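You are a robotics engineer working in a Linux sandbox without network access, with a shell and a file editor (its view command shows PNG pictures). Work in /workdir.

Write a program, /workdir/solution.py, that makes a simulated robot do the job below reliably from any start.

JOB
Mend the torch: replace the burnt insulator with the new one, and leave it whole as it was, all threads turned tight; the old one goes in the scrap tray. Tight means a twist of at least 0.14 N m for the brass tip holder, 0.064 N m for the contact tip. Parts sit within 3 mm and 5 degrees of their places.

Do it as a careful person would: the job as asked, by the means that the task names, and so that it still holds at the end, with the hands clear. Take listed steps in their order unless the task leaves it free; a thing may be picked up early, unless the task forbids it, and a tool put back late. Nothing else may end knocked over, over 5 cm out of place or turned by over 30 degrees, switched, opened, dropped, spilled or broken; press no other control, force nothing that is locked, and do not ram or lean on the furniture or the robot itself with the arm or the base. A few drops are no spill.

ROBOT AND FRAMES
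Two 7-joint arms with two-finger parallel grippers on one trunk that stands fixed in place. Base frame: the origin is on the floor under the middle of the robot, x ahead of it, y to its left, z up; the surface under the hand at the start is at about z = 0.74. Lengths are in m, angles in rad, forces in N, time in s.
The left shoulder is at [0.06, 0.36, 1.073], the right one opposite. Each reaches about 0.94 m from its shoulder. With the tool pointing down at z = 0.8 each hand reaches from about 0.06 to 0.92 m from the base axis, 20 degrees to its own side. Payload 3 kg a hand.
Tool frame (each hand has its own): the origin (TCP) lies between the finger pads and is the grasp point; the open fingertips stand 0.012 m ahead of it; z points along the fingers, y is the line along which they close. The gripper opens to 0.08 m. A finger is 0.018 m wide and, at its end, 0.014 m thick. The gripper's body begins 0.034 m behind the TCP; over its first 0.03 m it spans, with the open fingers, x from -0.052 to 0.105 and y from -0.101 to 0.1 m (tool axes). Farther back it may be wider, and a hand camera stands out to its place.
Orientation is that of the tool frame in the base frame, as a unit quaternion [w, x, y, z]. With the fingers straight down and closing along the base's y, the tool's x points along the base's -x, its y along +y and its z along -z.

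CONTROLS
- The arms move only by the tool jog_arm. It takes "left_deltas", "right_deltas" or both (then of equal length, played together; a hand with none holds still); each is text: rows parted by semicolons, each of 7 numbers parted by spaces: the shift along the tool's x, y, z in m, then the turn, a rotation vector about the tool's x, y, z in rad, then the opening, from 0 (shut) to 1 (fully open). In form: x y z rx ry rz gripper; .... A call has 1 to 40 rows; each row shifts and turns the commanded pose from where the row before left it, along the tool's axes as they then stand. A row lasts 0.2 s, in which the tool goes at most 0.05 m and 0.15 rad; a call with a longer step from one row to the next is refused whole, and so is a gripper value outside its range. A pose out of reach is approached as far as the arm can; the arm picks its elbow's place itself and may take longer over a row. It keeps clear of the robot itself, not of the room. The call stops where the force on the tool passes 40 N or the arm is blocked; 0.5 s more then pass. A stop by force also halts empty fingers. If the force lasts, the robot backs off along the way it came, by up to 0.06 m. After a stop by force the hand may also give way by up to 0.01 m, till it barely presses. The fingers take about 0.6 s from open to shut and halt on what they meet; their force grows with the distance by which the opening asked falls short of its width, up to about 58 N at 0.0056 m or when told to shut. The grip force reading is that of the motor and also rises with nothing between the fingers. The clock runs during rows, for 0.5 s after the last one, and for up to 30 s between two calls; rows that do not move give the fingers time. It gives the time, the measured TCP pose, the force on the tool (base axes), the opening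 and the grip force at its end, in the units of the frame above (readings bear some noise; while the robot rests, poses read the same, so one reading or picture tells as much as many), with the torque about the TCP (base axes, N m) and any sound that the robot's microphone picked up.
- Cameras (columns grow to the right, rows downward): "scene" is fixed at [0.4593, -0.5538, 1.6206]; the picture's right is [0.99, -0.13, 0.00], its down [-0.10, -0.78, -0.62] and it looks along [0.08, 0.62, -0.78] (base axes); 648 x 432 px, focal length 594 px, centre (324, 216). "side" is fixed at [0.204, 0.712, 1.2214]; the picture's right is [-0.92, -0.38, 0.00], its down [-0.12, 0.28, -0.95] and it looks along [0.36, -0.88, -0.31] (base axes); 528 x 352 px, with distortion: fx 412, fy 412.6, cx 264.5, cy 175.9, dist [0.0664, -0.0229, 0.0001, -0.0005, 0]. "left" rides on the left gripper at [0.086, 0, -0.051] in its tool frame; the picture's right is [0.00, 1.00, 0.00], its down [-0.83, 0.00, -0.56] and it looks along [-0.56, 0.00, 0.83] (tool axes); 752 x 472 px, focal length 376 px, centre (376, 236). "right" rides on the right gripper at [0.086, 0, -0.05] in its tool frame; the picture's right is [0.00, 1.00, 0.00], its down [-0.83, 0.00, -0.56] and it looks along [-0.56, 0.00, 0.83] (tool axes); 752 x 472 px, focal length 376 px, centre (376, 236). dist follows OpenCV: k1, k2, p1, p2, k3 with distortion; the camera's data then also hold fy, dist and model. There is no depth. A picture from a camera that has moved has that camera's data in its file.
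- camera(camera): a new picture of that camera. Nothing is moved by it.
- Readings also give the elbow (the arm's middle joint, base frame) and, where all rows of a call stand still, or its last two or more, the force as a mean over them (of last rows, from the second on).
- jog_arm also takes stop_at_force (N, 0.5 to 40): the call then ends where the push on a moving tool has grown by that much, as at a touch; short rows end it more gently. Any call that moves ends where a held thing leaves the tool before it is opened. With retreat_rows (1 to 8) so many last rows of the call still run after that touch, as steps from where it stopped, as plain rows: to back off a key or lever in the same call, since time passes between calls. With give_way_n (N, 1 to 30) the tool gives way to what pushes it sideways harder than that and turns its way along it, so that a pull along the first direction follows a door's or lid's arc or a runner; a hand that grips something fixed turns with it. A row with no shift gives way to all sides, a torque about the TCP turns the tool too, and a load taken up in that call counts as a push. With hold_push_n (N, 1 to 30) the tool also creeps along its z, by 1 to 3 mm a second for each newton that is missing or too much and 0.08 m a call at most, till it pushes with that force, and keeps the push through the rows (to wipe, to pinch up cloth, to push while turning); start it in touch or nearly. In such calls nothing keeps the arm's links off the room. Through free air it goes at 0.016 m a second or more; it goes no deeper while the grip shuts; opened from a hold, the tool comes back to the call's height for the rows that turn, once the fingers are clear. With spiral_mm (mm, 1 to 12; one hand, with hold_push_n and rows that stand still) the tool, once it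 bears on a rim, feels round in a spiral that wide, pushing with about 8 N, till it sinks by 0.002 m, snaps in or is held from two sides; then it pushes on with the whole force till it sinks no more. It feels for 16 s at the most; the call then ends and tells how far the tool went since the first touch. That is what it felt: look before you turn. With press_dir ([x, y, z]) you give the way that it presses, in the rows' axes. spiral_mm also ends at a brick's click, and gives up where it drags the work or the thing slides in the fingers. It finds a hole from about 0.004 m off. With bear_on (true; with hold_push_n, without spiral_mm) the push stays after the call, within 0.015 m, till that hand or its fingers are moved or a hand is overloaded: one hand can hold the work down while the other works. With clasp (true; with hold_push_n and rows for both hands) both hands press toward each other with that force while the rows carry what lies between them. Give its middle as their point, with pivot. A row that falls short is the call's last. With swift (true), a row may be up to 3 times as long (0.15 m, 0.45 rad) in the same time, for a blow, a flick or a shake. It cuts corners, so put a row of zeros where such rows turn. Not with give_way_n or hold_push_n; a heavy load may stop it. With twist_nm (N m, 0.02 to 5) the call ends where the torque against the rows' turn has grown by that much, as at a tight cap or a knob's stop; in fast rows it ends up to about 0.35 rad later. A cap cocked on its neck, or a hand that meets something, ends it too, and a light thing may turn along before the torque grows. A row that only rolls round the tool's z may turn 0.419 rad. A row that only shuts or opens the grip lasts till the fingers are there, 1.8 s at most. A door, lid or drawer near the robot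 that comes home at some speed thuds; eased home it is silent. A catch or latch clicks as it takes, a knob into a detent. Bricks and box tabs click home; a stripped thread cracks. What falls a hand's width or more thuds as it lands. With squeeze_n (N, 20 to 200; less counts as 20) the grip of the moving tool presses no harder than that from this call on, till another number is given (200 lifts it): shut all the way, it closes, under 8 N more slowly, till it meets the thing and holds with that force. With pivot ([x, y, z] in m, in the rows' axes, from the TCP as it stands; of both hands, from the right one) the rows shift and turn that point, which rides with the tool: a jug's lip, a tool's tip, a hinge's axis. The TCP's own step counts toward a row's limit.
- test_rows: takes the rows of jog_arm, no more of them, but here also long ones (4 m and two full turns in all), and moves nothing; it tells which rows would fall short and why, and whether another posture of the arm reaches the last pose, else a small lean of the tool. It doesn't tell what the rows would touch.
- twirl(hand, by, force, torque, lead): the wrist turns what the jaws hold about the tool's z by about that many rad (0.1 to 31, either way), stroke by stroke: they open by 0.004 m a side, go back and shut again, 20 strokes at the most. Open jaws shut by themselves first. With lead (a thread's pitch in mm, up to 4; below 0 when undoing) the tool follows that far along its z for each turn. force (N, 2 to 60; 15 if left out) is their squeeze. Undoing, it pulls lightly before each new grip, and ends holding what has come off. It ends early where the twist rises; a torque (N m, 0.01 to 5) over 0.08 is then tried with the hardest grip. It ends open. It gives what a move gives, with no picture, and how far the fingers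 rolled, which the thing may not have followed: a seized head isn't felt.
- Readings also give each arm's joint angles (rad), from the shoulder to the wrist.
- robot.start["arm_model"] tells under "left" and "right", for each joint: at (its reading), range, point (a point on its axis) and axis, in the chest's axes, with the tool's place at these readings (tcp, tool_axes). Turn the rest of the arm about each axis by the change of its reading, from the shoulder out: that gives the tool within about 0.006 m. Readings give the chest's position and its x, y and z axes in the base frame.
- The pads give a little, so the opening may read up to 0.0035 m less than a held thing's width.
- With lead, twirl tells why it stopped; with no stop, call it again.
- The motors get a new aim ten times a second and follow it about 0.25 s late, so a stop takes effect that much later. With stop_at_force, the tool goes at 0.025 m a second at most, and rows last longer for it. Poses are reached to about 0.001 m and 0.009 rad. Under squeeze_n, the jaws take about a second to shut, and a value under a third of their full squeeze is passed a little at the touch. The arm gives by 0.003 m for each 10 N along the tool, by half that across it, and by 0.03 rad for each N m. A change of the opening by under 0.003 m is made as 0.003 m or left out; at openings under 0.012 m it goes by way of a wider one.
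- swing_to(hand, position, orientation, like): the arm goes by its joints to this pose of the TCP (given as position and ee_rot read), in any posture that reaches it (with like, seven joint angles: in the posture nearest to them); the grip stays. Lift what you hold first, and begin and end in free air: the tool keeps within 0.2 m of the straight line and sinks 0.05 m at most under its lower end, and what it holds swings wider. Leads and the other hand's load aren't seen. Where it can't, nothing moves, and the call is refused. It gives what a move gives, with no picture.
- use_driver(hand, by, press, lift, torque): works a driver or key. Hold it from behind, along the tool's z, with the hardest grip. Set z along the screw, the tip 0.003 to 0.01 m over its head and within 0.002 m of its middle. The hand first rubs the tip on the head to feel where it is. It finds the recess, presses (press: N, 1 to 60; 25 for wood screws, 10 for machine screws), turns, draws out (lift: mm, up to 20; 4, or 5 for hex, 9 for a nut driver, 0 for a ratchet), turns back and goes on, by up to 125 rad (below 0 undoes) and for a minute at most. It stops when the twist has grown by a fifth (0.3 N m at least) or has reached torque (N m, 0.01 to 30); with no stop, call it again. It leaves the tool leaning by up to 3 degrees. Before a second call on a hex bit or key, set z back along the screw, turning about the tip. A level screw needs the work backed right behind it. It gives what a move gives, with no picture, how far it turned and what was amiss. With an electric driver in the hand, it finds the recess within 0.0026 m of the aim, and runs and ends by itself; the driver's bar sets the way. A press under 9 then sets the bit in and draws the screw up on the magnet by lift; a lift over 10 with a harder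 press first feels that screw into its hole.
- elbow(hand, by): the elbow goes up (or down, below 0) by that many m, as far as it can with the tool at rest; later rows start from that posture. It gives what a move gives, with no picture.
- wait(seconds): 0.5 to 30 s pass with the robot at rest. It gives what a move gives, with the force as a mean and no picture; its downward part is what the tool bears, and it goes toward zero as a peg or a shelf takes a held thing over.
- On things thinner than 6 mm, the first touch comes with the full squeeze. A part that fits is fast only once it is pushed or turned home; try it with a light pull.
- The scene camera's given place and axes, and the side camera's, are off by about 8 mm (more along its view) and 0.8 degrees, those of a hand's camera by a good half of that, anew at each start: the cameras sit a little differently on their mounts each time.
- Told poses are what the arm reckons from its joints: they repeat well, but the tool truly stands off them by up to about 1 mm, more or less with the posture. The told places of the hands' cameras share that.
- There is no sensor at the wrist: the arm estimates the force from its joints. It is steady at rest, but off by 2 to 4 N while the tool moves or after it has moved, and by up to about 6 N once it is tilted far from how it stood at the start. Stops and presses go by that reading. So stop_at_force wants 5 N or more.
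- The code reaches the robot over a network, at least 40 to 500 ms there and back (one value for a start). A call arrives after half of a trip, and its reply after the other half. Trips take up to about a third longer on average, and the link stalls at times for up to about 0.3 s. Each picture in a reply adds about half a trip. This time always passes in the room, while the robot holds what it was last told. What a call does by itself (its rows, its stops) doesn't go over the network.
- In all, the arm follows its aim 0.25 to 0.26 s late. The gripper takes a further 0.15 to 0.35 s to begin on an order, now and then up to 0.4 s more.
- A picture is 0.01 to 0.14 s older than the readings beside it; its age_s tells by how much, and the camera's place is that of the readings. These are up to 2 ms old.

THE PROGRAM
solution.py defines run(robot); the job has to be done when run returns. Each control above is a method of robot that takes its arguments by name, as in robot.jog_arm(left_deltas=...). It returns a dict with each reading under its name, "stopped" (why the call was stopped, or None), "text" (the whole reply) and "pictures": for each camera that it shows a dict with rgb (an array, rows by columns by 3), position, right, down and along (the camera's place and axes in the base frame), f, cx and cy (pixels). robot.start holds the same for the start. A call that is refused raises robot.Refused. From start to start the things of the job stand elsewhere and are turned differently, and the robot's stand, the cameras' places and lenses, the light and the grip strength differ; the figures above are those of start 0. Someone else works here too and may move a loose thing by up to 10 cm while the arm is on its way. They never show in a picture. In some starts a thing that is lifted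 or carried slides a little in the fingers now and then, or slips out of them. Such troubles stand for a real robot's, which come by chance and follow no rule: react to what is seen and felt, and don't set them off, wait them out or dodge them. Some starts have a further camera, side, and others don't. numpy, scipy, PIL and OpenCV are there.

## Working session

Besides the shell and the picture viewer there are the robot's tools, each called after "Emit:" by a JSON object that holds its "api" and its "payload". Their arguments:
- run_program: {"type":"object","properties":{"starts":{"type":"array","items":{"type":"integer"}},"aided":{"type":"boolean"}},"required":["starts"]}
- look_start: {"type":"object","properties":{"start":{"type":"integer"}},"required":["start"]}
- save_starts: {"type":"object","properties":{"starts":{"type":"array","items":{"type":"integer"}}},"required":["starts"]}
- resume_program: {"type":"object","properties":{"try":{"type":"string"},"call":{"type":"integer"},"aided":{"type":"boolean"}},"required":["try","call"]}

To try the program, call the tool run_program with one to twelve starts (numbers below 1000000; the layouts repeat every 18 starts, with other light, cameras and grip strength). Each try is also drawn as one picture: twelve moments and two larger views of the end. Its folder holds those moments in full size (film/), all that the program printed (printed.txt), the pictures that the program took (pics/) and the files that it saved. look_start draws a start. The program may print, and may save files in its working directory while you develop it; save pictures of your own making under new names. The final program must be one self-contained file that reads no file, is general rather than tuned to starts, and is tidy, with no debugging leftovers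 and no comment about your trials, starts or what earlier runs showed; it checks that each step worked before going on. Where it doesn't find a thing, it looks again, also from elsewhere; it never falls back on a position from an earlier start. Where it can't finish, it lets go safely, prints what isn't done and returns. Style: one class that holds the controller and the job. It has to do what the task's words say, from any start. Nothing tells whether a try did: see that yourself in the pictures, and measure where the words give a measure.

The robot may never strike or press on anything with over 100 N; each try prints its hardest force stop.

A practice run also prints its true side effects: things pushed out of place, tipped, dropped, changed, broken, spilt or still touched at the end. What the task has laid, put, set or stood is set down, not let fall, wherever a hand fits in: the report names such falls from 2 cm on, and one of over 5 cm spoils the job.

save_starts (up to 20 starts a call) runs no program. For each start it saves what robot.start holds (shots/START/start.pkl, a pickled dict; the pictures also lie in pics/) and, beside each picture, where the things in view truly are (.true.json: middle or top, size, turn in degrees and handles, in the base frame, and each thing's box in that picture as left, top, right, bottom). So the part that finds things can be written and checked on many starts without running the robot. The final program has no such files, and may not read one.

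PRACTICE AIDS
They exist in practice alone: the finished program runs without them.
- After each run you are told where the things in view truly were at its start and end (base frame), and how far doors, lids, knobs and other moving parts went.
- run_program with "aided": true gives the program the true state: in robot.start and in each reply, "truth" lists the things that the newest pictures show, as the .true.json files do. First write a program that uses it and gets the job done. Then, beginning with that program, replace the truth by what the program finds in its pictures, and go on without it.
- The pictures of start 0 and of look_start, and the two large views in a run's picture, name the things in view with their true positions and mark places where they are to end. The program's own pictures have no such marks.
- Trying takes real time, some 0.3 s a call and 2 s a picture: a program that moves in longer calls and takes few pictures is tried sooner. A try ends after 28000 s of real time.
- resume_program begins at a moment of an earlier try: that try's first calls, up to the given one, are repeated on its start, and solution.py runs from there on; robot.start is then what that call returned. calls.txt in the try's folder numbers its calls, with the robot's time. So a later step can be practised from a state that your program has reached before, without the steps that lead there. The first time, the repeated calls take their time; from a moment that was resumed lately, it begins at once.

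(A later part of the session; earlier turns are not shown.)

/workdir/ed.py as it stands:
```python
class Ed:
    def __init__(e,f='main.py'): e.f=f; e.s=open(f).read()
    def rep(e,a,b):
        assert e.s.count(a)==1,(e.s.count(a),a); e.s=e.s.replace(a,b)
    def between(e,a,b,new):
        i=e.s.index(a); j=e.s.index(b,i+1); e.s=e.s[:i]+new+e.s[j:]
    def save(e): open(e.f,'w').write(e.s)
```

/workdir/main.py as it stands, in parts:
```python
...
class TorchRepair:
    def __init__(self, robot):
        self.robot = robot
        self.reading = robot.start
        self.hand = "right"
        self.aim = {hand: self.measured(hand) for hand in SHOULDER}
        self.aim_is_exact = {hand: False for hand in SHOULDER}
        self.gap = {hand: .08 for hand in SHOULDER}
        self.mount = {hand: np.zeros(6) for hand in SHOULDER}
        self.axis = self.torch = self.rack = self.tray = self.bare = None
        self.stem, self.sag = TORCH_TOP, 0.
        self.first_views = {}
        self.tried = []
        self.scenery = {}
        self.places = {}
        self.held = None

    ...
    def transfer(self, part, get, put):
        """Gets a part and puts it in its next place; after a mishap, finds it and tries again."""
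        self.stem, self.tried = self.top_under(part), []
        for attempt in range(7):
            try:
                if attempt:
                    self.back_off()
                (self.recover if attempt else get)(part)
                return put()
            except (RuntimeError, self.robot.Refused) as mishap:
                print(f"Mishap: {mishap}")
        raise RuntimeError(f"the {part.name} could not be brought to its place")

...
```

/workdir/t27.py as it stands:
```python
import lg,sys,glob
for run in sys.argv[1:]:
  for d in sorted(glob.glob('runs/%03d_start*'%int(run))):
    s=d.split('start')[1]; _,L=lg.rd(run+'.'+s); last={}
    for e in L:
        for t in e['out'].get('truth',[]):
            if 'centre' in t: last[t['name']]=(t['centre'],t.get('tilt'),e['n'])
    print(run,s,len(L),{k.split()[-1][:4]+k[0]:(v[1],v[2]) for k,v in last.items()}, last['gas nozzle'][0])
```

Emit:
{"api": "run_program", "payload": {"starts": [2,3,5,6,9,13,15,16], "aided": true}}

```text
start 2: the program ran to its end; ended at 841 s after 458 calls; force stops 0; side effects: none; picture: runs/035_start2/film.png
truly, at the start (base frame, m): new insulator middle [0.629, -0.068, 0.75], turned -157.0 degrees; steel nozzle ring middle [0.74, -0.15, 0.861], turned -90.0 degrees; contact tip middle [0.74, -0.15, 0.917], turned -90.0 degrees; gas nozzle middle [0.74, -0.15, 0.902], turned -90.0 degrees; burnt insulator middle [0.74, -0.15, 0.855], turned -90.0 degrees; torch scrap top [0.677, 0.144, 0.744], turned -112.0 degrees; scrap tray middle [0.677, 0.144, 0.755], turned -112.0 degrees
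truly, at the end (base frame, m): new insulator middle [0.741, -0.149, 0.855], turned -164.0 degrees; steel nozzle ring middle [0.741, -0.149, 0.861], turned -92.0 degrees; contact tip middle [0.74, -0.15, 0.917], turned 36.0 degrees; gas nozzle middle [0.741, -0.15, 0.901], turned -73.0 degrees; burnt insulator middle [0.678, 0.145, 0.754], turned -22.0 degrees; torch scrap top [0.677, 0.145, 0.744], turned -113.0 degrees
DROP 49 gas nozzle [ 0.7401 -0.1504  0.9831]
  [50 t=83] run/run/take_off/go [] the held thing left the tool
Mishap: the gas nozzle slipped out of the fingers
DROP 114 tip holder [ 0.7009 -0.301   0.8154]
  [115 t=206] set_down/carry/travel/go [] the held thing left the tool
Mishap: the tip holder slipped out of the fingers
DROP 383 gas nozzle [ 0.69   -0.3319  0.8411]
  [384 t=710] put_on/carry/travel/go [] the held thing left the tool
Mishap: the gas nozzle slipped out of the fingers
The torch is mended and the burnt insulator is in the scrap tray.
calls 452 time 841.1 cpu 40

start 3: the program ran to its end; ended at 2125 s after 1030 calls; force stops 0; side effects: none; picture: runs/035_start3/film.png
truly, at the start (base frame, m): new insulator middle [0.677, -0.225, 0.75], turned -141.0 degrees; steel nozzle ring middle [0.64, -0.15, 0.861], turned -90.0 degrees; contact tip middle [0.64, -0.15, 0.917], turned -90.0 degrees; gas nozzle middle [0.64, -0.15, 0.902], turned -90.0 degrees; burnt insulator middle [0.64, -0.15, 0.855], turned -90.0 degrees; torch scrap top [0.661, 0.133, 0.744], turned 159.0 degrees
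truly, at the end (base frame, m): new insulator middle [0.64, -0.15, 0.855], turned -133.0 degrees; steel nozzle ring middle [0.64, -0.15, 0.861], turned -91.0 degrees; gas diffuser middle [0.64, -0.15, 0.874], turned -93.0 degrees; brass tip holder middle [0.64, -0.15, 0.895], turned 17.0 degrees; contact tip middle [0.64, -0.15, 0.917], turned 17.0 degrees; gas nozzle middle [1.076, -0.419, 0.754], turned -174.0 degrees; burnt insulator middle [0.663, 0.133, 0.754], turned -87.0 degrees; torch scrap top [0.661, 0.133, 0.744], turned 159.0 degrees
DROP 51 gas nozzle [ 0.5522 -0.2083  1.018 ]
  [52 t=92] set_down/carry/travel/go [] the held thing left the tool
Mishap: the gas nozzle slipped out of the fingers
  [90 t=174] set_down/carry/travel/go [] stopped in row 11 (right hand): the held thing left the tool
Mishap: the gas nozzle slipped out of the fingers
DROP 185 tip holder [ 0.64   -0.1494  0.9309]
  [186 t=387] run/run/take_off/go [] the held thing left the tool
Mishap: the tip holder slid in the fingers
DROP 381 tip holder [ 0.5517 -0.2077  0.9443]
  [382 t=763] put_on/carry/travel/go [] the held thing left the tool
Mishap: the tip holder slipped out of the fingers
DROP 498 gas nozzle [ 0.6596 -0.4301  0.8307]
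  [499 t=1027] put_on/carry/travel/go [] the held thing left the tool
Mishap: the gas nozzle slipped out of the fingers
Mishap: the gas nozzle was not found
Mishap: the gas nozzle was not found
Mishap: the gas nozzle was not found
Mishap: the gas nozzle was not found
Mishap: the gas nozzle was not found
Mishap: the gas nozzle was not found
Stopped: the gas nozzle could not be brought to its place. Not done: put the gas nozzle back.
calls 1022 time 2124.4 cpu 276

start 5: the program ran to its end; ended at 949 s after 524 calls; force stops 0; side effects: none; picture: runs/035_start5/film.png
truly, at the start (base frame, m): new insulator middle [0.417, -0.139, 0.75], turned 39.0 degrees; steel nozzle ring middle [0.59, -0.2, 0.861], turned -90.0 degrees; contact tip middle [0.59, -0.2, 0.917], turned -90.0 degrees; gas nozzle middle [0.59, -0.2, 0.902], turned -90.0 degrees; burnt insulator middle [0.59, -0.2, 0.855], turned -90.0 degrees; torch scrap top [0.687, 0.05, 0.744], turned -47.0 degrees
truly, at the end (base frame, m): new insulator middle [0.59, -0.2, 0.855], turned 77.0 degrees; steel nozzle ring middle [0.59, -0.201, 0.861], turned -94.0 degrees; contact tip middle [0.59, -0.2, 0.917], turned 24.0 degrees; gas nozzle middle [0.591, -0.2, 0.901], turned -72.0 degrees; burnt insulator middle [0.691, 0.049, 0.754], turned -107.0 degrees; torch scrap top [0.687, 0.05, 0.744], turned -47.0 degrees
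DROP 96 tip holder [ 0.5893 -0.4197  0.815 ]
  [97 t=165] set_down/carry/travel/go [] the held thing left the tool
Mishap: the tip holder slipped out of the fingers
  [217 t=367] put_on/carry/travel/go ['heard: thud'] stopped in row 6 (right hand): the held thing left the tool
Mishap: the new insulator slipped out of the fingers
DROP 328 tip holder [ 0.6637 -0.3045  0.8155]
  [329 t=569] put_on/carry/travel/go [] the held thing left the tool
Mishap: the tip holder slipped out of the fingers
DROP 449 gas nozzle [ 0.5425 -0.3804  0.8313]
  [450 t=821] put_on/carry/travel/go [] the held thing left the tool
Mishap: the gas nozzle slipped out of the fingers
The torch is mended and the burnt insulator is in the scrap tray.
calls 518 time 949.2 cpu 59

start 6: the program ran to its end; ended at 1065 s after 550 calls; force stops 0; side effects: none; picture: runs/035_start6/film.png
truly, at the start (base frame, m): new insulator middle [0.589, -0.106, 0.75], turned 4.0 degrees; steel nozzle ring middle [0.64, -0.2, 0.861], turned -90.0 degrees; contact tip middle [0.64, -0.2, 0.917], turned -90.0 degrees; gas nozzle middle [0.64, -0.2, 0.902], turned -90.0 degrees; burnt insulator middle [0.64, -0.2, 0.855], turned -90.0 degrees; torch scrap top [0.714, 0.102, 0.744], turned -66.0 degrees; scrap tray middle [0.714, 0.102, 0.755], turned -66.0 degrees
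truly, at the end (base frame, m): new insulator middle [0.64, -0.2, 0.855], turned 1.0 degrees; steel nozzle ring middle [0.64, -0.2, 0.861], turned -91.0 degrees; contact tip middle [0.64, -0.2, 0.917], turned 39.0 degrees; gas nozzle middle [0.64, -0.2, 0.901], turned -107.0 degrees; burnt insulator middle [0.714, 0.101, 0.754], turned -128.0 degrees; torch scrap top [0.714, 0.102, 0.744], turned -66.0 degrees
DROP 49 gas nozzle [ 0.64   -0.199   0.9761]
  [50 t=87] run/run/take_off/go [] the held thing left the tool
Mishap: the gas nozzle slipped out of the fingers
DROP 113 tip holder [ 0.5676 -0.2723  0.814 ]
  [114 t=208] set_down/carry/travel/go [] the held thing left the tool
Mishap: the tip holder slipped out of the fingers
DROP 303 tip holder [ 0.7278 -0.3201  0.8149]
  [304 t=544] put_on/carry/travel/go [] the held thing left the tool
Mishap: the tip holder slipped out of the fingers
DROP 422 gas nozzle [ 0.5759 -0.3307  0.8412]
  [423 t=806] put_on/carry/travel/go [] the held thing left the tool
Mishap: the gas nozzle slipped out of the fingers
The torch is mended and the burnt insulator is in the scrap tray.
calls 542 time 1064.8 cpu 80

start 9: the program ran to its end; ended at 1118 s after 542 calls; force stops 0; side effects: none; picture: runs/035_start9/film.png
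truly, at the start (base frame, m): new insulator middle [0.798, -0.033, 0.75], turned 134.0 degrees; steel nozzle ring middle [0.69, -0.15, 0.861], turned -90.0 degrees; contact tip middle [0.69, -0.15, 0.917], turned -90.0 degrees; gas nozzle middle [0.69, -0.15, 0.902], turned -90.0 degrees; burnt insulator middle [0.69, -0.15, 0.855], turned -90.0 degrees; torch scrap top [0.678, 0.132, 0.744], turned -76.0 degrees; scrap tray middle [0.678, 0.132, 0.755], turned -76.0 degrees
truly, at the end (base frame, m): new insulator middle [0.69, -0.15, 0.855], turned 174.0 degrees; steel nozzle ring middle [0.69, -0.15, 0.861], turned -91.0 degrees; gas nozzle middle [0.69, -0.15, 0.901], turned -90.0 degrees; burnt insulator middle [0.679, 0.133, 0.754], turned -143.0 degrees; torch scrap top [0.678, 0.133, 0.744], turned -76.0 degrees
DROP 49 gas nozzle [ 0.6902 -0.149   0.9762]
  [50 t=90] run/run/take_off/go [] the held thing left the tool
Mishap: the gas nozzle slipped out of the fingers
DROP 115 tip holder [ 0.5997 -0.2083  0.9443]
  [116 t=234] set_down/carry/travel/go [] the held thing left the tool
Mishap: the tip holder slipped out of the fingers
DROP 326 tip holder [ 0.6899 -0.1491  0.9454]
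  [327 t=632] put_on/carry/travel/go [] the held thing left the tool
Mishap: the tip holder slipped out of the fingers
The torch is mended and the burnt insulator is in the scrap tray.
calls 536 time 1118.2 cpu 84

start 13: the program ran to its end; ended at 1130 s after 576 calls; force stops 0; side effects: none; picture: runs/035_start13/film.png
truly, at the start (base frame, m): new insulator middle [0.56, 0.028, 0.75], turned 100.0 degrees; steel nozzle ring middle [0.64, -0.1, 0.861], turned -90.0 degrees; contact tip middle [0.64, -0.1, 0.917], turned -90.0 degrees; gas nozzle middle [0.64, -0.1, 0.902], turned -90.0 degrees; burnt insulator middle [0.64, -0.1, 0.855], turned -90.0 degrees; torch scrap top [0.613, 0.186, 0.744], turned -82.0 degrees; scrap tray middle [0.613, 0.186, 0.755], turned -82.0 degrees
truly, at the end (base frame, m): new insulator middle [0.64, -0.099, 0.855], turned 106.0 degrees; steel nozzle ring middle [0.641, -0.099, 0.861], turned -91.0 degrees; contact tip middle [0.64, -0.1, 0.917], turned 44.0 degrees; gas nozzle middle [0.641, -0.1, 0.901], turned 125.0 degrees; burnt insulator middle [0.611, 0.185, 0.754], turned -148.0 degrees; torch scrap top [0.613, 0.186, 0.744], turned -82.0 degrees
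DROP 52 gas nozzle [ 0.5519 -0.1601  0.9358]
  [53 t=90] set_down/carry/travel/go [] the held thing left the tool
Mishap: the gas nozzle slipped out of the fingers
DROP 149 tip holder [ 0.7282 -0.2079  0.944 ]
  [150 t=293] set_down/carry/travel/go [] the held thing left the tool
Mishap: the tip holder slipped out of the fingers
DROP 337 tip holder [ 0.5514 -0.1599  0.9453]
  [338 t=626] put_on/carry/travel/go [] the held thing left the tool
Mishap: the tip holder slipped out of the fingers
DROP 458 gas nozzle [ 0.7283 -0.2079  0.9358]
  [459 t=886] put_on/carry/travel/go [] the held thing left the tool
Mishap: the gas nozzle slipped out of the fingers
The torch is mended and the burnt insulator is in the scrap tray.
calls 568 time 1129.6 cpu 104

start 15: the program ran to its end; ended at 1150 s after 583 calls; force stops 0; side effects: none; picture: runs/035_start15/film.png
truly, at the start (base frame, m): new insulator middle [0.545, 0.022, 0.75], turned -72.0 degrees; steel nozzle ring middle [0.59, -0.15, 0.861], turned -90.0 degrees; contact tip middle [0.59, -0.15, 0.917], turned -90.0 degrees; gas nozzle middle [0.59, -0.15, 0.902], turned -90.0 degrees; burnt insulator middle [0.59, -0.15, 0.855], turned -90.0 degrees; torch scrap top [0.531, 0.128, 0.744], turned -79.0 degrees; scrap tray middle [0.531, 0.128, 0.755], turned -79.0 degrees
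truly, at the end (base frame, m): new insulator middle [0.59, -0.15, 0.855], turned -75.0 degrees; steel nozzle ring middle [0.59, -0.15, 0.861], turned -91.0 degrees; contact tip middle [0.59, -0.15, 0.917], turned 122.0 degrees; gas nozzle middle [0.59, -0.15, 0.901], turned -11.0 degrees; burnt insulator middle [0.531, 0.129, 0.754], turned -145.0 degrees; torch scrap top [0.531, 0.128, 0.744], turned -79.0 degrees
DROP 52 gas nozzle [ 0.5201 -0.224   0.9357]
  [53 t=90] set_down/carry/travel/go [] the held thing left the tool
Mishap: the gas nozzle slipped out of the fingers
DROP 151 tip holder [ 0.6051 -0.351   0.8139]
  [152 t=299] set_down/carry/travel/go [] the held thing left the tool
Mishap: the tip holder slipped out of the fingers
DROP 363 tip holder [ 0.5162 -0.2313  0.8148]
  [364 t=692] put_on/carry/travel/go [] the held thing left the tool
Mishap: the tip holder slipped out of the fingers
DROP 485 gas nozzle [ 0.5038 -0.2075  0.9609]
  [486 t=964] put_on/carry/travel/go [] the held thing left the tool
Mishap: the gas nozzle slipped out of the fingers
The torch is mended and the burnt insulator is in the scrap tray.
calls 575 time 1150.1 cpu 89

start 16: the program ran to its end; ended at 1125 s after 524 calls; force stops 0; side effects: none; picture: runs/035_start16/film.png
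truly, at the start (base frame, m): new insulator middle [0.488, -0.111, 0.75], turned -156.0 degrees; steel nozzle ring middle [0.59, -0.2, 0.861], turned -90.0 degrees; contact tip middle [0.59, -0.2, 0.917], turned -90.0 degrees; gas nozzle middle [0.59, -0.2, 0.902], turned -90.0 degrees; burnt insulator middle [0.59, -0.2, 0.855], turned -90.0 degrees; torch scrap top [0.517, 0.018, 0.744], turned -109.0 degrees; leaflet middle [0.909, -0.074, 0.873], turned -86.0 degrees; scrap tray middle [0.517, 0.018, 0.755], turned -109.0 degrees
truly, at the end (base frame, m): new insulator middle [0.591, -0.2, 0.855], turned -165.0 degrees; steel nozzle ring middle [0.591, -0.199, 0.861], turned -91.0 degrees; contact tip middle [0.59, -0.2, 0.917], turned 12.0 degrees; gas nozzle middle [0.591, -0.2, 0.901], turned -69.0 degrees; burnt insulator middle [0.518, 0.021, 0.754], turned -26.0 degrees; torch scrap top [0.517, 0.018, 0.744], turned -109.0 degrees
DROP 49 gas nozzle [ 0.5901 -0.1988  0.991 ]
  [50 t=99] run/run/take_off/go [] the held thing left the tool
Mishap: the gas nozzle slipped out of the fingers
Mishap: something is in the way of the gas nozzle
Mishap: something is in the way of the gas nozzle
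DROP 166 tip holder [ 0.5901 -0.1987  0.9437]
  [167 t=385] set_down/carry/travel/go [] the held thing left the tool
Mishap: the tip holder slid in the fingers
  [169 t=389] run/run/back_off/go [] stopped in row 3 (right hand): the held thing left the tool
Mishap: the tip holder slipped out of the fingers
DROP 367 tip holder [ 0.5042 -0.2557  0.9461]
  [368 t=776] put_on/carry/travel/go [] the held thing left the tool
Mishap: the tip holder slipped out of the fingers
The torch is mended and the burnt insulator is in the scrap tray.
calls 518 time 1124.4 cpu 48
```

```bash
cd /workdir; python3 t27.py 35 | cut -c1-140; grep -h find_mouth runs/035_*/notes.txt | cut -c1-90; python3 lg.py 35.16 50 100 "gas nozzle" | cut -c1-200 | grep -v "came\|hover"
```

```text
35 13 568 {'insun': (0, 568), 'rings': (0, 568), 'tipc': (0, 568), 'nozzg': (0, 568), 'insub': (0, 568), 'leafl': (0, 566), 'trays': (0, 566
35 15 575 {'insun': (0, 575), 'rings': (0, 575), 'tipc': (0, 575), 'nozzg': (0, 575), 'insub': (0, 575), 'trays': (0, 573), 'leafl': (0, 573
35 16 518 {'insun': (0, 518), 'rings': (0, 518), 'tipc': (0, 518), 'nozzg': (0, 518), 'insub': (0, 518), 'trays': (0, 516), 'leafl': (0, 516
35 2 452 {'insun': (0, 452), 'rings': (0, 452), 'tipc': (0, 452), 'nozzg': (0, 452), 'insub': (0, 452), 'trays': (0, 450), 'leafl': (0, 450)
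35 3 1022 {'insun': (0, 1022), 'rings': (0, 1022), 'tipc': (0, 1000), 'nozzg': (90, 1022), 'insub': (0, 1022), 'trays': (0, 1021), 'leafl': 
35 5 518 {'insun': (0, 518), 'rings': (0, 518), 'tipc': (0, 518), 'nozzg': (0, 518), 'insub': (0, 518), 'trays': (0, 516), 'leafl': (0, 516)
35 6 542 {'insun': (0, 542), 'rings': (0, 542), 'tipc': (0, 542), 'nozzg': (0, 542), 'insub': (0, 542), 'trays': (0, 540), 'leafl': (0, 540)
35 9 536 {'insun': (0, 536), 'rings': (0, 536), 'tipc': (0, 536), 'nozzg': (0, 536), 'insub': (0, 536), 'trays': (0, 534), 'leafl': (0, 534)
[34] find_mouth [ 0.6405 -0.1   ] off [1.5 1. ] cpu 0.1
[564] find_mouth [ 0.6413 -0.0998] off [1. 0.] cpu 0.1
[34] find_mouth [ 0.5895 -0.15  ] off [-4.5  2. ] cpu 0.1
[571] find_mouth [ 0.5896 -0.1496] off [0.  0.5] cpu 0.1
[34] find_mouth [ 0.59   -0.1985] off [-1.  -1.5] cpu 0.1
[514] find_mouth [ 0.5911 -0.1982] off [1.  0.5] cpu 0.1
[34] find_mouth [ 0.74 -0.15] off [ 2. -7.] cpu 0.1
[448] find_mouth [ 0.7402 -0.1501] off [0. 0.] cpu 0.1
[34] find_mouth [ 0.64   -0.1495] off [-2.  -0.5] cpu 0.1
[34] find_mouth [ 0.589 -0.2  ] off [4. 0.] cpu 0.1
[514] find_mouth [ 0.5899 -0.1999] off [0.5 0. ] cpu 0.1
[34] find_mouth [ 0.6395 -0.199 ] off [-5.5  1. ] cpu 0.1
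[538] find_mouth [ 0.6396 -0.1993] off [0. 0.] cpu 0.1
[34] find_mouth [ 0.69   -0.1485] off [ 0.  -5.5] cpu 0.1
[532] find_mouth [ 0.6899 -0.149 ] off [0. 0.] cpu 0.1
50 jog_ _run_code/take_off/go                    t99 r p[ 590.1 -198.8  991. ] y1.40 F[-0.6 -0.5  1. ] g0.0/32 |gas n [ 594 -200  917] y-90 t6 d[ 0.3 -3.9 71. ] STOP
51 wait take_off/go                              t102 r p[ 590.1 -198.8  990.9] y1.40 F[-0.4 -0.5  1. ] g0.0/32 |gas n [ 594 -200  917] y-90 t6 d[ 0.3 -3.9 70.9] 
52 jog_ _run_code/back_off/set_gap               t104 r p[ 590.1 -198.8  990.9] y1.40 F[-0.6 -0.5  0.9] g8.0/0 |gas n [ 594 -200  917] y-90 t6 
53 jog_ _run_code/back_off/go                    t105 r p[ 590.1 -199.  1021.4] y1.40 F[ 0.2  1.2 -1.3] g8.0/0 |gas n [ 594 -200  917] y-90 t6 
58 jog_ recover/feel/lower/go                    t116 r p[ 590.9 -198.4  958.8] y1.40 F[-0.4  1.1  1.8] g14.0/0 |gas n [ 593 -200  912] y-88 t6 STOP
59 jog_ recover/feel/lower/go                    t118 r p[ 590.7 -198.5  957.2] y1.40 F[1.2 1.  0.4] g14.0/0 |gas n [ 593 -200  910] y-88 t6 STOP
60 jog_ recover/feel/lower/go                    t120 r p[ 591.2 -198.4  957.1] y1.40 F[0.7 0.  2. ] g14.0/0 |gas n [ 593 -200  910] y-88 t6 STOP
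61 jog_ recover/feel/go                          t122 r p[ 589.6 -199.  1007.9] y1.40 F[ 1.2  1.4 -0.3] g14.0/0 |gas n [ 593 -200  910] y-88 t6 
66 jog_ recover/take_off/take/lower/go           t131 r p[ 589.9 -198.1  913.2] y1.40 F[ 0.  -0.2  0.7] g39.1/0 |gas n [ 593 -200  910] y-88 t6 
67 jog_ recover/take_off/take/shut               t133 r p[ 590.3 -198.5  913.6] y1.40 F[-0.9  0.6  1.2] g26.7/42 |gas n [ 590 -200  910] y-88 t1 
68 jog_ recover/take_off/go                      t135 r p[ 590.2 -198.9  940.1] y1.40 F[-0.5 -0.7 -0.3] g26.0/42 |gas n [ 590 -200  918] y-92 t1 d[ 0.5  0.  19.5] 
69 jog_ recover/take_off/go                      t138 r p[ 590.2 -198.8  991.5] y1.40 F[ 1.2  0.8 -0.8] g26.0/42 |gas n [ 590 -200  970] y-92 t1 d[ 0.6  0.  18.9] 
70 jog_ park/set_down/carry/travel/go            t139 r p[ 590.6 -198.5 1018. ] y1.40 F[-0.1 -0.5 -0.1] g26.0/42 |gas n [ 591 -200  996] y-92 t1 d[ 0.8 -0.6 19.4] 
71 jog_ park/set_down/carry/travel/go            t141 r p[ 503.8 -256.  1017.2] y1.40 F[ 0.7  1.3 -0.8] g26.0/42 |gas n [ 504 -257  996] y-92 t1 d[ 0.3 -0.4 18.6] 
72 jog_ park/set_down/carry/travel/go            t143 r p[ 504.2 -256.2  827.3] y1.40 F[ 1.4 -0.2  0.9] g26.0/42 |gas n [ 504 -257  806] y-92 t1 d[ 0.2  0.1 18.7] 
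73 jog_ park/set_down/carry/travel/go            t144 r p[ 504.  -256.2  837.6] y1.40 F[ 0.3  0.5 -1.2] g26.0/42 |gas n [ 504 -257  816] y-92 t1 d[ 0.2 -0.1 19. ] 
74 jog_ park/set_down/carry/travel/go            t147 r p[ 591.2 -528.3  838. ] y0.51 F[-0.3 -0.1 -0.8] g26.0/42 |gas n [ 590 -529  817] y-143 t1 d[ 0.8  0.  18.4] 
75 jog_ park/set_down/carry/travel/go            t148 r p[ 591.7 -528.6  827.6] y0.50 F[-0.2  2.4  0.9] g26.0/42 |gas n [ 591 -529  806] y-143 t1 d[ 0.3  0.  19. ] 
76 jog_ park/set_down/slip_on/lower/go           t152 r p[ 592.4 -528.6  808.1] y0.50 F[-0.7 -0.4  1.4] g26.0/42 |gas n [ 591 -530  787] y-143 t1 d[ 1.3 -0.5 18.5] STOP
77 jog_ park/set_down/slip_on/lower/go           t154 r p[ 592.2 -528.6  808.1] y0.50 F[-0.4 -0.9  1.2] g26.0/42 |gas n [ 591 -530  787] y-143 t1 d[ 1.1 -0.6 18.5] STOP
78 jog_ park/set_down/slip_on                    t171 r p[ 590.  -527.9  807. ] y0.48 F[ 0.3 -2.2  7.7] g26.0/42 |gas n [ 589 -529  787] y-145 t0 d[ 0.9 -0.3 17.4] 
79 jog_ park/set_down/slip_on/lower/go           t172 r p[ 590.1 -527.6  807. ] y0.48 F[1.9 0.5 0.4] g26.0/43 |gas n [ 589 -529  787] y-145 t0 d[ 1.1 -0.6 17.4] STOP
80 jog_ _run_code/back_off/go                    t174 r p[ 589.4 -526.9  837. ] y0.49 F[-0.2  0.2 -0.8] g26.0/42 |gas n [ 588 -528  816] y-144 t0 d[ 1.1 -0.3 18.4] 
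81 jog_ back_off/set_aside/set_down/carry/travel/go t178 r p[ 437.4 -223.6  835.2] y1.10 F[ 1.5 -0.4 -0.9] g26.0/42 |gas n [ 437 -224  815] y-109 t1 d[-0.1  0.1 17.6] 
82 swin back_off/set_aside/set_down/carry/travel t179 r p[ 441.1 -223.3  836.1] y1.10 F[-0.5  0.4 -0.4] g26.0/42 |gas n [ 441 -224  816] y-109 t1 d[ 0.1 -0.3 17.5] 
83 jog_ back_off/set_aside/set_down/carry/travel/go t180 r p[ 440.3 -223.3  815.7] y1.10 F[-0.2 -0.3  0.9] g26.0/42 |gas n [ 440 -224  795] y-109 t1 d[ 0.1 -0.1 18.1] 
84 jog_ back_off/set_aside/set_down/lower/go     t183 r p[ 440.6 -223.5  795. ] y1.10 F[ 1.6 -0.9  1.8] g26.0/42 |gas n [ 440 -224  775] y-109 t1 d[ 0.1  0.3 17.4] STOP
85 jog_ back_off/set_aside/set_down/lower/go     t185 r p[ 440.4 -223.5  795. ] y1.10 F[ 1.4 -1.   1.9] g26.0/42 |gas n [ 440 -224  775] y-109 t1 d[-0.   0.1 17.4] STOP
86 jog_ back_off/set_aside/set_down/let_go/go    t186 r p[ 440.5 -223.5  795. ] y1.10 F[ 1.1 -0.7  1.6] g26.0/42 |gas n [ 440 -224  775] y-109 t1 d[ 0.   0.2 17.4] 
87 jog_ back_off/set_aside/set_down/let_go/set_gap t187 r p[ 440.5 -223.5  795. ] y1.10 F[ 1.7 -0.9  1.4] g36.1/0 |gas n [ 440 -224  774] y-109 t0 
88 jog_ back_off/set_aside/set_down/go           t189 r p[ 440.3 -223.   833.9] y1.10 F[ 0.7  1.4 -0.7] g36.1/0 |gas n [ 440 -224  774] y-109 t0 
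89 jog_ recover/pick_up/locate/travel/go         t193 r p[ 439.3 -220.5  856.5] y-1.20 F[-0.1 -0.1  0. ] g36.1/0 |gas n [ 440 -224  774] y-109 t0 
90 swin recover/pick_up/locate/travel            t194 r p[ 439.3 -220.4  856.6] y-1.20 F[ 0.  -0.3  0. ] g36.1/0 |gas n [ 440 -224  774] y-109 t0 
91 jog_ recover/pick_up/locate/set_gap           t196 r p[ 439.3 -220.4  856.6] y-1.20 F[ 0.1 -0.3 -0.1] g80.0/0 |gas n [ 440 -224  774] y-109 t0 
93 jog_ recover/pick_up/locate/look/travel/go    t200 r p[ 437.3 -226.4  856.5] y0.61 F[0.5 0.2 0.3] g80.0/0 |gas n [ 440 -224  774] y-109 t0 
95 jog_ recover/pick_up/travel/go                t209 r p[ 440.2 -223.1  838.9] y1.10 F[-1.   0.8  0.8] g80.0/0 |gas n [ 440 -224  774] y-109 t0 
96 jog_ recover/pick_up/set_gap                  t212 r p[ 440.1 -223.2  839. ] y1.10 F[-0.9  0.7  0.7] g38.6/0 |gas n [ 440 -224  774] y-109 t0 
97 jog_ recover/pick_up/take/lower/go            t216 r p[ 440.2 -222.9  777. ] y1.10 F[ 0.9 -0.8  0.2] g38.6/0 |gas n [ 440 -224  774] y-109 t0 
98 jog_ recover/pick_up/take/shut                t217 r p[ 440.1 -222.9  777.1] y1.10 F[ 0.7 -0.3  1.9] g26.5/41 |gas n [ 439 -224  775] y-109 t0 
99 jog_ recover/pick_up/go                       t219 r p[ 439.8 -223.2  799.3] y1.10 F[ 0.2  0.2 -0.4] g26.2/42 |gas n [ 440 -224  783] y-109 t1 d[-0.1 -0.5 13.8] 
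100 jog_ park/set_down/carry/travel/go           t220 r p[ 439.8 -223.3  839.2] y1.10 F[ 0.8  0.3 -0.6] g26.2/42 |gas n [ 440 -224  822] y-109 t1 d[-0.2 -0.5 14.7] 
```

```bash
cd /workdir; python3 - <<'E'
from ed import Ed
e=Ed()
e.rep("        self.reading = robot.start\n","        self.troubles = (RuntimeError, ValueError, robot.Refused)\n        self.reading = robot.start\n")
e.s=e.s.replace("except (RuntimeError, self.robot.Refused) as","except self.troubles as")
e.save()
import ast,re
s=open('main.py').read(); t=ast.parse(s)
names=[n.id for a in t.body if isinstance(a,ast.Assign) for n in ast.walk(a) if isinstance(n,ast.Name) and isinstance(n.ctx,ast.Store)]
names+=[f.name for c in t.body if isinstance(c,ast.ClassDef) for f in c.body if isinstance(f,ast.FunctionDef)]
names+=[a.asname or a.name for i in t.body if isinstance(i,(ast.Import,ast.ImportFrom)) for a in i.names]
print([n for n in set(names) if len(re.findall(r'\b'+n+r'\b',s))<2])
for c in t.body:
    if isinstance(c,ast.ClassDef):
        for f in c.body:
            st={n.id for n in ast.walk(f) if isinstance(n,ast.Name) and isinstance(n.ctx,ast.Store)}|{a.arg for a in f.args.args}
            ld={n.id for n in ast.walk(f) if isinstance(n,ast.Name) and isinstance(n.ctx,ast.Load)}
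            if st-ld-{'_'}: print(f.name,st-ld-{'_'})
E
grep -n "#" main.py | grep -v "# ----"; sed -n 1000,1075p main.py; cp main.py old/main_v7.py; cp main.py solution.py
```

```text
['__init__']
room {'self'}
guesses {'score'}
16:# rims: (height over its foot, radius); bores: inner radius at foot and top; home: height of its foot on the torch;
17:# grip: height of the TCP over its foot; probe: (finger gap, height over its foot) at which the fingertips bear on it;
18:# peg: its place along the rack.
36:MISSING = -.0045  # Fingers that feel for a part and get this far below its place have not met it.
37:LYING = .8  # A part that is put down so far from upright does not stand.
55:# Colours, as bounds on the logarithms of red/green, blue/green and green, less those of the table.
139:            shifts.append(((point - goal[:3]) @ row_axes).round(4))  # The robot takes shifts in whole tenths of a mm.
            self.shut()
            if self.grips(width, slack, self.width(part)):
                width = min(max(width, self.width(part)), self.reading[self.hand + "_finger_gap"] + .003)
                self.held = SimpleNamespace(part=part, width=width, foot=(place.foot - position) @ axes,
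                                            axis=place.axis @ axes)
                self.held.foot[1] -= (self.middle(part, place) - position) @ axes[:, 1]
                return True
            self.set_gap(gap)
        self.go(z=above, step=.008)
        return False

    def let_go(self, spare=.009):
        """Takes the weight off the hand and opens it."""
        self.go(z=self.measured()[2])
        width, self.held = self.held.width, None
        self.set_gap(width + spare)

    def resting_poses(self, spots, floor, leans):
        """For each spot, lean and yaw, the pose that rests the held part on a floor, its middle over the spot."""
        poses = np.array([(*spot, floor, yaw, lean) for spot in spots for lean in leans for yaw in YAWS])
        axes = self.rotation(poses)
        poses[:, :2] -= (axes @ self.middle(self.held.part, self.held))[:, :2]
        poses[:, 2] -= (axes[:, 2] @ self.rim_points(self.held.part, self.held.foot, self.held.axis).T).min(1)
        return poses

    def set_down(self, pose, peg=False, spare=.009):
        """Sets the held part down with the hand at this pose, lets go and rises clear of it."""
        held, part, leeway = self.held, self.held.part, .015 + self.slide_room()
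        self.carry(pose + [0, 0, leeway + .005, 0, 0])
        short = self.slip_on(pose[2] - .001) if peg else self.lower(pose[2] - .002)
        if short > (PEG_HEIGHT - .001 if peg else leeway):
            raise RuntimeError(f"something is in the way of the {part.name}")
        pose, axes = np.r_[self.aim[self.hand][:2], pose[2:]], self.rotation(pose)
        self.let_go(spare)
        place = self.places[part] = SimpleNamespace(foot=pose[:3] + axes @ held.foot, axis=axes @ held.axis, pose=pose)
        self.go(z=self.rim_points(part, place.foot, place.axis)[:, 2].max() + .025, step=.008)

    def set_aside(self):
        """Stands the held part on a free spot in reach of both hands, or else lays it there to be stood up next."""
        spots = self.bare_spots(.11, (self.aim[self.hand], .1), ((.45, -.05), .15))
        poses = np.column_stack([spots, np.tile([TABLE, 0, 0], (len(spots), 1))])
        spots = spots[self.reachable("left", poses) & self.reachable("right", poses)][::4]
        lean, tilt = self.standing(self.held.part, self.held.foot, self.held.axis)
        poses = self.resting_poses(spots, TABLE, [lean])
        costs = np.arange(len(poses)) // len(YAWS) * .0005
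        if tilt >= LYING:
            costs += .006 * ~self.can_stand_up(spots.repeat(len(YAWS), 0), self.rotation(poses) @ self.held.axis)
        best, _ = self.choose(self.hand, poses, self.held.width + .012, costs, .01)
        if best is None:
            raise RuntimeError(f"there is no room to set the {self.held.part.name} down")
        self.set_down(poses[best])

    def can_stand_up(self, spots, axes):
        """For parts that lie so, whether the right hand has ample room to take them slantwise from their tops."""
        bearings = self.bearing("right", spots)
        yaws = bearings + (np.arctan2(axes[:, 1], axes[:, 0]) - bearings + 2) % (2 * np.pi) - 2
        poses = np.insert(np.c_[spots + .02 * axes[:, :2], yaws], [2, 3], [TABLE + .02, .9], axis=1)
        able = self.clearance("right", poses, .04) > .01
        return able & self.reachable("right", poses + [0, 0, 0, .2, 0]) & self.reachable("right", poses)

    def park(self):
        """Stands the held part on its peg of the rack."""
        part = self.held.part
        poses = self.resting_poses([self.point_on(self.rack, part.peg)], RACK_TOP, [0])
        best, _ = self.choose("right", poses, self.held.width + .012, 0, .012)
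        if best is None:
            return self.set_aside()
        self.set_down(poses[best], peg=True)
        if self.showing([self.look()], part, self.places[part].foot, UP) < .04:
            raise RuntimeError(f"the {part.name} did not stay on its peg")

    def fetch(self, part):
        """Takes a part from where the hand has left it."""
        place = self.places[part]
        self.use("right")
        self.travel([*place.pose[:2], place.foot[2] + part.rims[-1][0] + .025, *place.pose[3:]])
```

Emit:
{"api": "run_program", "payload": {"starts": [64,65,66,67,68,69,70,71,72,73,74,75]}}

```text
start 64: the program ran to its end; ended at 855 s after 444 calls; force stops 0; side effects: none; picture: runs/036_start64/film.png
truly, at the start (base frame, m): new insulator middle [0.75, -0.093, 0.755], turned -74.0 degrees; steel nozzle ring middle [0.64, -0.15, 0.861], turned -90.0 degrees; contact tip middle [0.64, -0.15, 0.917], turned -90.0 degrees; gas nozzle middle [0.64, -0.15, 0.902], turned -90.0 degrees; burnt insulator middle [0.64, -0.15, 0.855], turned -90.0 degrees; torch scrap top [0.554, 0.045, 0.744], turned 75.0 degrees
truly, at the end (base frame, m): new insulator middle [0.64, -0.149, 0.855], turned -86.0 degrees; steel nozzle ring middle [0.64, -0.15, 0.861], turned -91.0 degrees; contact tip middle [0.64, -0.15, 0.917], turned 4.0 degrees; gas nozzle middle [0.641, -0.15, 0.901], turned -89.0 degrees; burnt insulator middle [0.555, 0.045, 0.754], turned -30.0 degrees; torch scrap top [0.554, 0.045, 0.744], turned 75.0 degrees
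Mishap: something is in the way of the gas nozzle
Mishap: the tip holder slipped out of the fingers
The torch is mended and the burnt insulator is in the scrap tray.

start 65: the program ran to its end; ended at 712 s after 374 calls; force stops 0; side effects: none; picture: runs/036_start65/film.png
truly, at the start (base frame, m): new insulator middle [0.811, 0.055, 0.75], turned -80.0 degrees; steel nozzle ring middle [0.74, -0.2, 0.861], turned -90.0 degrees; contact tip middle [0.74, -0.2, 0.917], turned -90.0 degrees; gas nozzle middle [0.74, -0.2, 0.902], turned -90.0 degrees; burnt insulator middle [0.74, -0.2, 0.855], turned -90.0 degrees; torch scrap top [0.648, 0.049, 0.744], turned -87.0 degrees
truly, at the end (base frame, m): new insulator middle [0.74, -0.2, 0.855], turned -50.0 degrees; steel nozzle ring middle [0.741, -0.2, 0.861], turned -91.0 degrees; contact tip middle [0.74, -0.2, 0.917], turned -28.0 degrees; gas nozzle middle [0.741, -0.2, 0.901], turned -91.0 degrees; burnt insulator middle [0.65, 0.049, 0.754], turned -148.0 degrees; torch scrap top [0.648, 0.049, 0.744], turned -87.0 degrees
The torch is mended and the burnt insulator is in the scrap tray.

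start 66: the program ran to its end; ended at 778 s after 386 calls; force stops 0; side effects: none; picture: runs/036_start66/film.png
truly, at the start (base frame, m): new insulator middle [0.723, 0.19, 0.75], turned 145.0 degrees; steel nozzle ring middle [0.69, -0.05, 0.861], turned -90.0 degrees; contact tip middle [0.69, -0.05, 0.917], turned -90.0 degrees; gas nozzle middle [0.69, -0.05, 0.902], turned -90.0 degrees; burnt insulator middle [0.69, -0.05, 0.855], turned -90.0 degrees; torch scrap top [0.574, 0.176, 0.744], turned -81.0 degrees
truly, at the end (base frame, m): new insulator middle [0.69, -0.049, 0.855], turned 130.0 degrees; steel nozzle ring middle [0.69, -0.049, 0.861], turned -89.0 degrees; gas diffuser middle [0.69, -0.049, 0.874], turned -93.0 degrees; brass tip holder middle [0.69, -0.05, 0.895], turned -27.0 degrees; contact tip middle [0.69, -0.05, 0.917], turned -27.0 degrees; gas nozzle middle [0.69, -0.05, 0.901], turned -90.0 degrees; burnt insulator middle [0.572, 0.176, 0.754], turned -150.0 degrees; torch scrap top [0.574, 0.176, 0.744], turned -81.0 degrees
The torch is mended and the burnt insulator is in the scrap tray.

start 67: the program ran to its end; ended at 786 s after 400 calls; force stops 0; side effects: none; picture: runs/036_start67/film.png
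truly, at the start (base frame, m): new insulator middle [0.56, 0.028, 0.75], turned 100.0 degrees; steel nozzle ring middle [0.64, -0.1, 0.861], turned -90.0 degrees; contact tip middle [0.64, -0.1, 0.917], turned -90.0 degrees; gas nozzle middle [0.64, -0.1, 0.902], turned -90.0 degrees; burnt insulator middle [0.64, -0.1, 0.855], turned -90.0 degrees; torch scrap top [0.613, 0.185, 0.744], turned -82.0 degrees; scrap tray middle [0.613, 0.185, 0.755], turned -82.0 degrees
truly, at the end (base frame, m): new insulator middle [0.64, -0.1, 0.855], turned 117.0 degrees; steel nozzle ring middle [0.64, -0.101, 0.861], turned -94.0 degrees; contact tip middle [0.64, -0.1, 0.917], turned -28.0 degrees; gas nozzle middle [0.641, -0.1, 0.901], turned -85.0 degrees; burnt insulator middle [0.611, 0.185, 0.754], turned -149.0 degrees; torch scrap top [0.613, 0.185, 0.744], turned -82.0 degrees
Mishap: the gas nozzle does not go on
The torch is mended and the burnt insulator is in the scrap tray.

start 68: the program ran to its end; ended at 687 s after 367 calls; force stops 0; side effects: none; picture: runs/036_start68/film.png
truly, at the start (base frame, m): new insulator middle [0.646, -0.101, 0.75], turned -54.0 degrees; steel nozzle ring middle [0.69, -0.2, 0.861], turned -90.0 degrees; contact tip middle [0.69, -0.2, 0.917], turned -90.0 degrees; gas nozzle middle [0.69, -0.2, 0.902], turned -90.0 degrees; burnt insulator middle [0.69, -0.2, 0.855], turned -90.0 degrees; torch scrap top [0.571, 0.04, 0.744], turned -55.0 degrees
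truly, at the end (base frame, m): new insulator middle [0.69, -0.2, 0.855], turned -52.0 degrees; steel nozzle ring middle [0.69, -0.2, 0.861], turned -92.0 degrees; contact tip middle [0.69, -0.2, 0.917], turned -27.0 degrees; gas nozzle middle [0.69, -0.2, 0.901], turned -91.0 degrees; burnt insulator middle [0.572, 0.039, 0.754], turned -111.0 degrees; torch scrap top [0.571, 0.04, 0.744], turned -55.0 degrees
The torch is mended and the burnt insulator is in the scrap tray.

start 69: the program ran to its end; ended at 708 s after 368 calls; force stops 0; side effects: none; picture: runs/036_start69/film.png
truly, at the start (base frame, m): new insulator middle [0.545, 0.022, 0.75], turned -72.0 degrees; steel nozzle ring middle [0.59, -0.15, 0.861], turned -90.0 degrees; contact tip middle [0.59, -0.15, 0.917], turned -90.0 degrees; gas nozzle middle [0.59, -0.15, 0.902], turned -90.0 degrees; burnt insulator middle [0.59, -0.15, 0.855], turned -90.0 degrees; torch scrap top [0.531, 0.128, 0.744], turned -79.0 degrees
truly, at the end (base frame, m): new insulator middle [0.591, -0.15, 0.855], turned -75.0 degrees; steel nozzle ring middle [0.59, -0.15, 0.861], turned -91.0 degrees; contact tip middle [0.59, -0.15, 0.917], turned -29.0 degrees; gas nozzle middle [0.591, -0.15, 0.901], turned -89.0 degrees; burnt insulator middle [0.534, 0.133, 0.754], turned 170.0 degrees; torch scrap top [0.531, 0.128, 0.744], turned -79.0 degrees
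The torch is mended and the burnt insulator is in the scrap tray.

start 70: the program ran to its end; ended at 701 s after 367 calls; force stops 0; side effects: none; picture: runs/036_start70/film.png
truly, at the start (base frame, m): new insulator middle [0.488, -0.111, 0.75], turned -156.0 degrees; steel nozzle ring middle [0.59, -0.2, 0.861], turned -90.0 degrees; contact tip middle [0.59, -0.2, 0.917], turned -90.0 degrees; gas nozzle middle [0.59, -0.2, 0.902], turned -90.0 degrees; burnt insulator middle [0.59, -0.2, 0.855], turned -90.0 degrees; torch scrap top [0.517, 0.018, 0.744], turned -109.0 degrees; scrap tray middle [0.517, 0.018, 0.755], turned -109.0 degrees
truly, at the end (base frame, m): new insulator middle [0.59, -0.2, 0.855], turned -163.0 degrees; steel nozzle ring middle [0.59, -0.2, 0.861], turned -91.0 degrees; contact tip middle [0.59, -0.2, 0.917], turned -28.0 degrees; gas nozzle middle [0.591, -0.2, 0.901], turned -90.0 degrees; burnt insulator middle [0.518, 0.02, 0.754], turned -27.0 degrees; torch scrap top [0.517, 0.018, 0.744], turned -109.0 degrees
The torch is mended and the burnt insulator is in the scrap tray.

start 71: the program ran to its end; ended at 737 s after 387 calls; force stops 0; side effects: none; picture: runs/036_start71/film.png
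truly, at the start (base frame, m): new insulator middle [0.601, 0.115, 0.75], turned 161.0 degrees; steel nozzle ring middle [0.69, -0.05, 0.861], turned -90.0 degrees; contact tip middle [0.69, -0.05, 0.917], turned -90.0 degrees; gas nozzle middle [0.69, -0.05, 0.902], turned -90.0 degrees; burnt insulator middle [0.69, -0.05, 0.855], turned -90.0 degrees; torch scrap top [0.743, 0.221, 0.744], turned 76.0 degrees
truly, at the end (base frame, m): new insulator middle [0.691, -0.05, 0.855], turned 164.0 degrees; steel nozzle ring middle [0.691, -0.05, 0.861], turned -91.0 degrees; gas nozzle middle [0.691, -0.05, 0.901], turned -90.0 degrees; burnt insulator middle [0.742, 0.221, 0.754], turned -41.0 degrees; torch scrap top [0.743, 0.221, 0.744], turned 76.0 degrees
The torch is mended and the burnt insulator is in the scrap tray.

start 72: the program ran to its end; ended at 773 s after 367 calls; force stops 0; side effects: none; picture: runs/036_start72/film.png
truly, at the start (base frame, m): new insulator middle [0.57, -0.001, 0.75], turned 67.0 degrees; steel nozzle ring middle [0.59, -0.1, 0.861], turned -90.0 degrees; contact tip middle [0.59, -0.1, 0.917], turned -90.0 degrees; gas nozzle middle [0.59, -0.1, 0.902], turned -90.0 degrees; burnt insulator middle [0.59, -0.1, 0.855], turned -90.0 degrees; torch scrap top [0.467, 0.049, 0.744], turned 2.0 degrees
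truly, at the end (base frame, m): new insulator middle [0.59, -0.1, 0.855], turned -6.0 degrees; steel nozzle ring middle [0.59, -0.1, 0.861], turned -90.0 degrees; contact tip middle [0.59, -0.1, 0.917], turned -27.0 degrees; gas nozzle middle [0.591, -0.1, 0.901], turned -90.0 degrees; burnt insulator middle [0.469, 0.05, 0.754], turned -88.0 degrees; torch scrap top [0.467, 0.049, 0.744], turned 2.0 degrees
The torch is mended and the burnt insulator is in the scrap tray.

start 73: the program ran to its end; ended at 670 s after 362 calls; force stops 0; side effects: none; picture: runs/036_start73/film.png
truly, at the start (base frame, m): new insulator middle [0.527, -0.018, 0.75], turned -104.0 degrees; steel nozzle ring middle [0.59, -0.1, 0.861], turned -90.0 degrees; contact tip middle [0.59, -0.1, 0.917], turned -90.0 degrees; gas nozzle middle [0.59, -0.1, 0.902], turned -90.0 degrees; burnt insulator middle [0.59, -0.1, 0.855], turned -90.0 degrees; torch scrap top [0.526, 0.153, 0.744], turned -80.0 degrees
truly, at the end (base frame, m): new insulator middle [0.591, -0.1, 0.855], turned -107.0 degrees; steel nozzle ring middle [0.59, -0.1, 0.861], turned -90.0 degrees; contact tip middle [0.59, -0.1, 0.917], turned -27.0 degrees; gas nozzle middle [0.59, -0.1, 0.901], turned -90.0 degrees; burnt insulator middle [0.526, 0.154, 0.754], turned -151.0 degrees; torch scrap top [0.526, 0.153, 0.744], turned -80.0 degrees
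The torch is mended and the burnt insulator is in the scrap tray.

start 74: the program ran to its end; ended at 2182 s after 912 calls; force stops 2, the hardest at 54 N; side effects: none; picture: runs/036_start74/film.png
truly, at the start (base frame, m): new insulator middle [0.629, -0.068, 0.75], turned -157.0 degrees; steel nozzle ring middle [0.74, -0.15, 0.861], turned -90.0 degrees; contact tip middle [0.74, -0.15, 0.917], turned -90.0 degrees; gas nozzle middle [0.74, -0.15, 0.902], turned -90.0 degrees; burnt insulator middle [0.74, -0.15, 0.855], turned -90.0 degrees; torch scrap top [0.677, 0.144, 0.744], turned -112.0 degrees; scrap tray middle [0.677, 0.144, 0.755], turned -112.0 degrees
truly, at the end (base frame, m): new insulator middle [0.74, -0.15, 0.855], turned -162.0 degrees; steel nozzle ring middle [0.166, -0.052, 0.051], turned 125.0 degrees; gas diffuser middle [0.74, -0.314, 0.761], turned -124.0 degrees; brass tip holder middle [0.74, -0.37, 0.764], turned -47.0 degrees; contact tip middle [0.74, -0.37, 0.786], turned -47.0 degrees; gas nozzle middle [0.739, -0.48, 0.786], turned -136.0 degrees; burnt insulator middle [0.676, 0.145, 0.754], turned -22.0 degrees; torch scrap top [0.677, 0.144, 0.744], turned -112.0 degrees
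Mishap: the nozzle ring slipped out of the fingers
Mishap: the nozzle ring could not be picked up
Mishap: the nozzle ring could not be picked up
Mishap: the nozzle ring could not be picked up
Mishap: the nozzle ring could not be picked up
Mishap: the nozzle ring could not be picked up
Mishap: the nozzle ring slipped out of the fingers
Stopped: the nozzle ring could not be brought to its place. Not done: put the nozzle ring back, put the diffuser back, put the tip holder back, put the gas nozzle back.

start 75: the program ran to its end; ended at 902 s after 458 calls; force stops 0; side effects: none; picture: runs/036_start75/film.png
truly, at the start (base frame, m): new insulator middle [0.677, -0.225, 0.75], turned -141.0 degrees; steel nozzle ring middle [0.64, -0.15, 0.861], turned -90.0 degrees; contact tip middle [0.64, -0.15, 0.917], turned -90.0 degrees; gas nozzle middle [0.64, -0.15, 0.902], turned -90.0 degrees; burnt insulator middle [0.64, -0.15, 0.855], turned -90.0 degrees; torch scrap top [0.661, 0.133, 0.744], turned 159.0 degrees; scrap tray middle [0.661, 0.133, 0.755], turned 159.0 degrees
truly, at the end (base frame, m): new insulator middle [0.64, -0.15, 0.855], turned -133.0 degrees; steel nozzle ring middle [0.64, -0.15, 0.861], turned -90.0 degrees; contact tip middle [0.64, -0.15, 0.917], turned 90.0 degrees; gas nozzle middle [0.641, -0.15, 0.901], turned -90.0 degrees; burnt insulator middle [0.662, 0.133, 0.754], turned -87.0 degrees; torch scrap top [0.661, 0.133, 0.744], turned 159.0 degrees
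Mishap: the tip holder slipped out of the fingers
The torch is mended and the burnt insulator is in the scrap tray.
```

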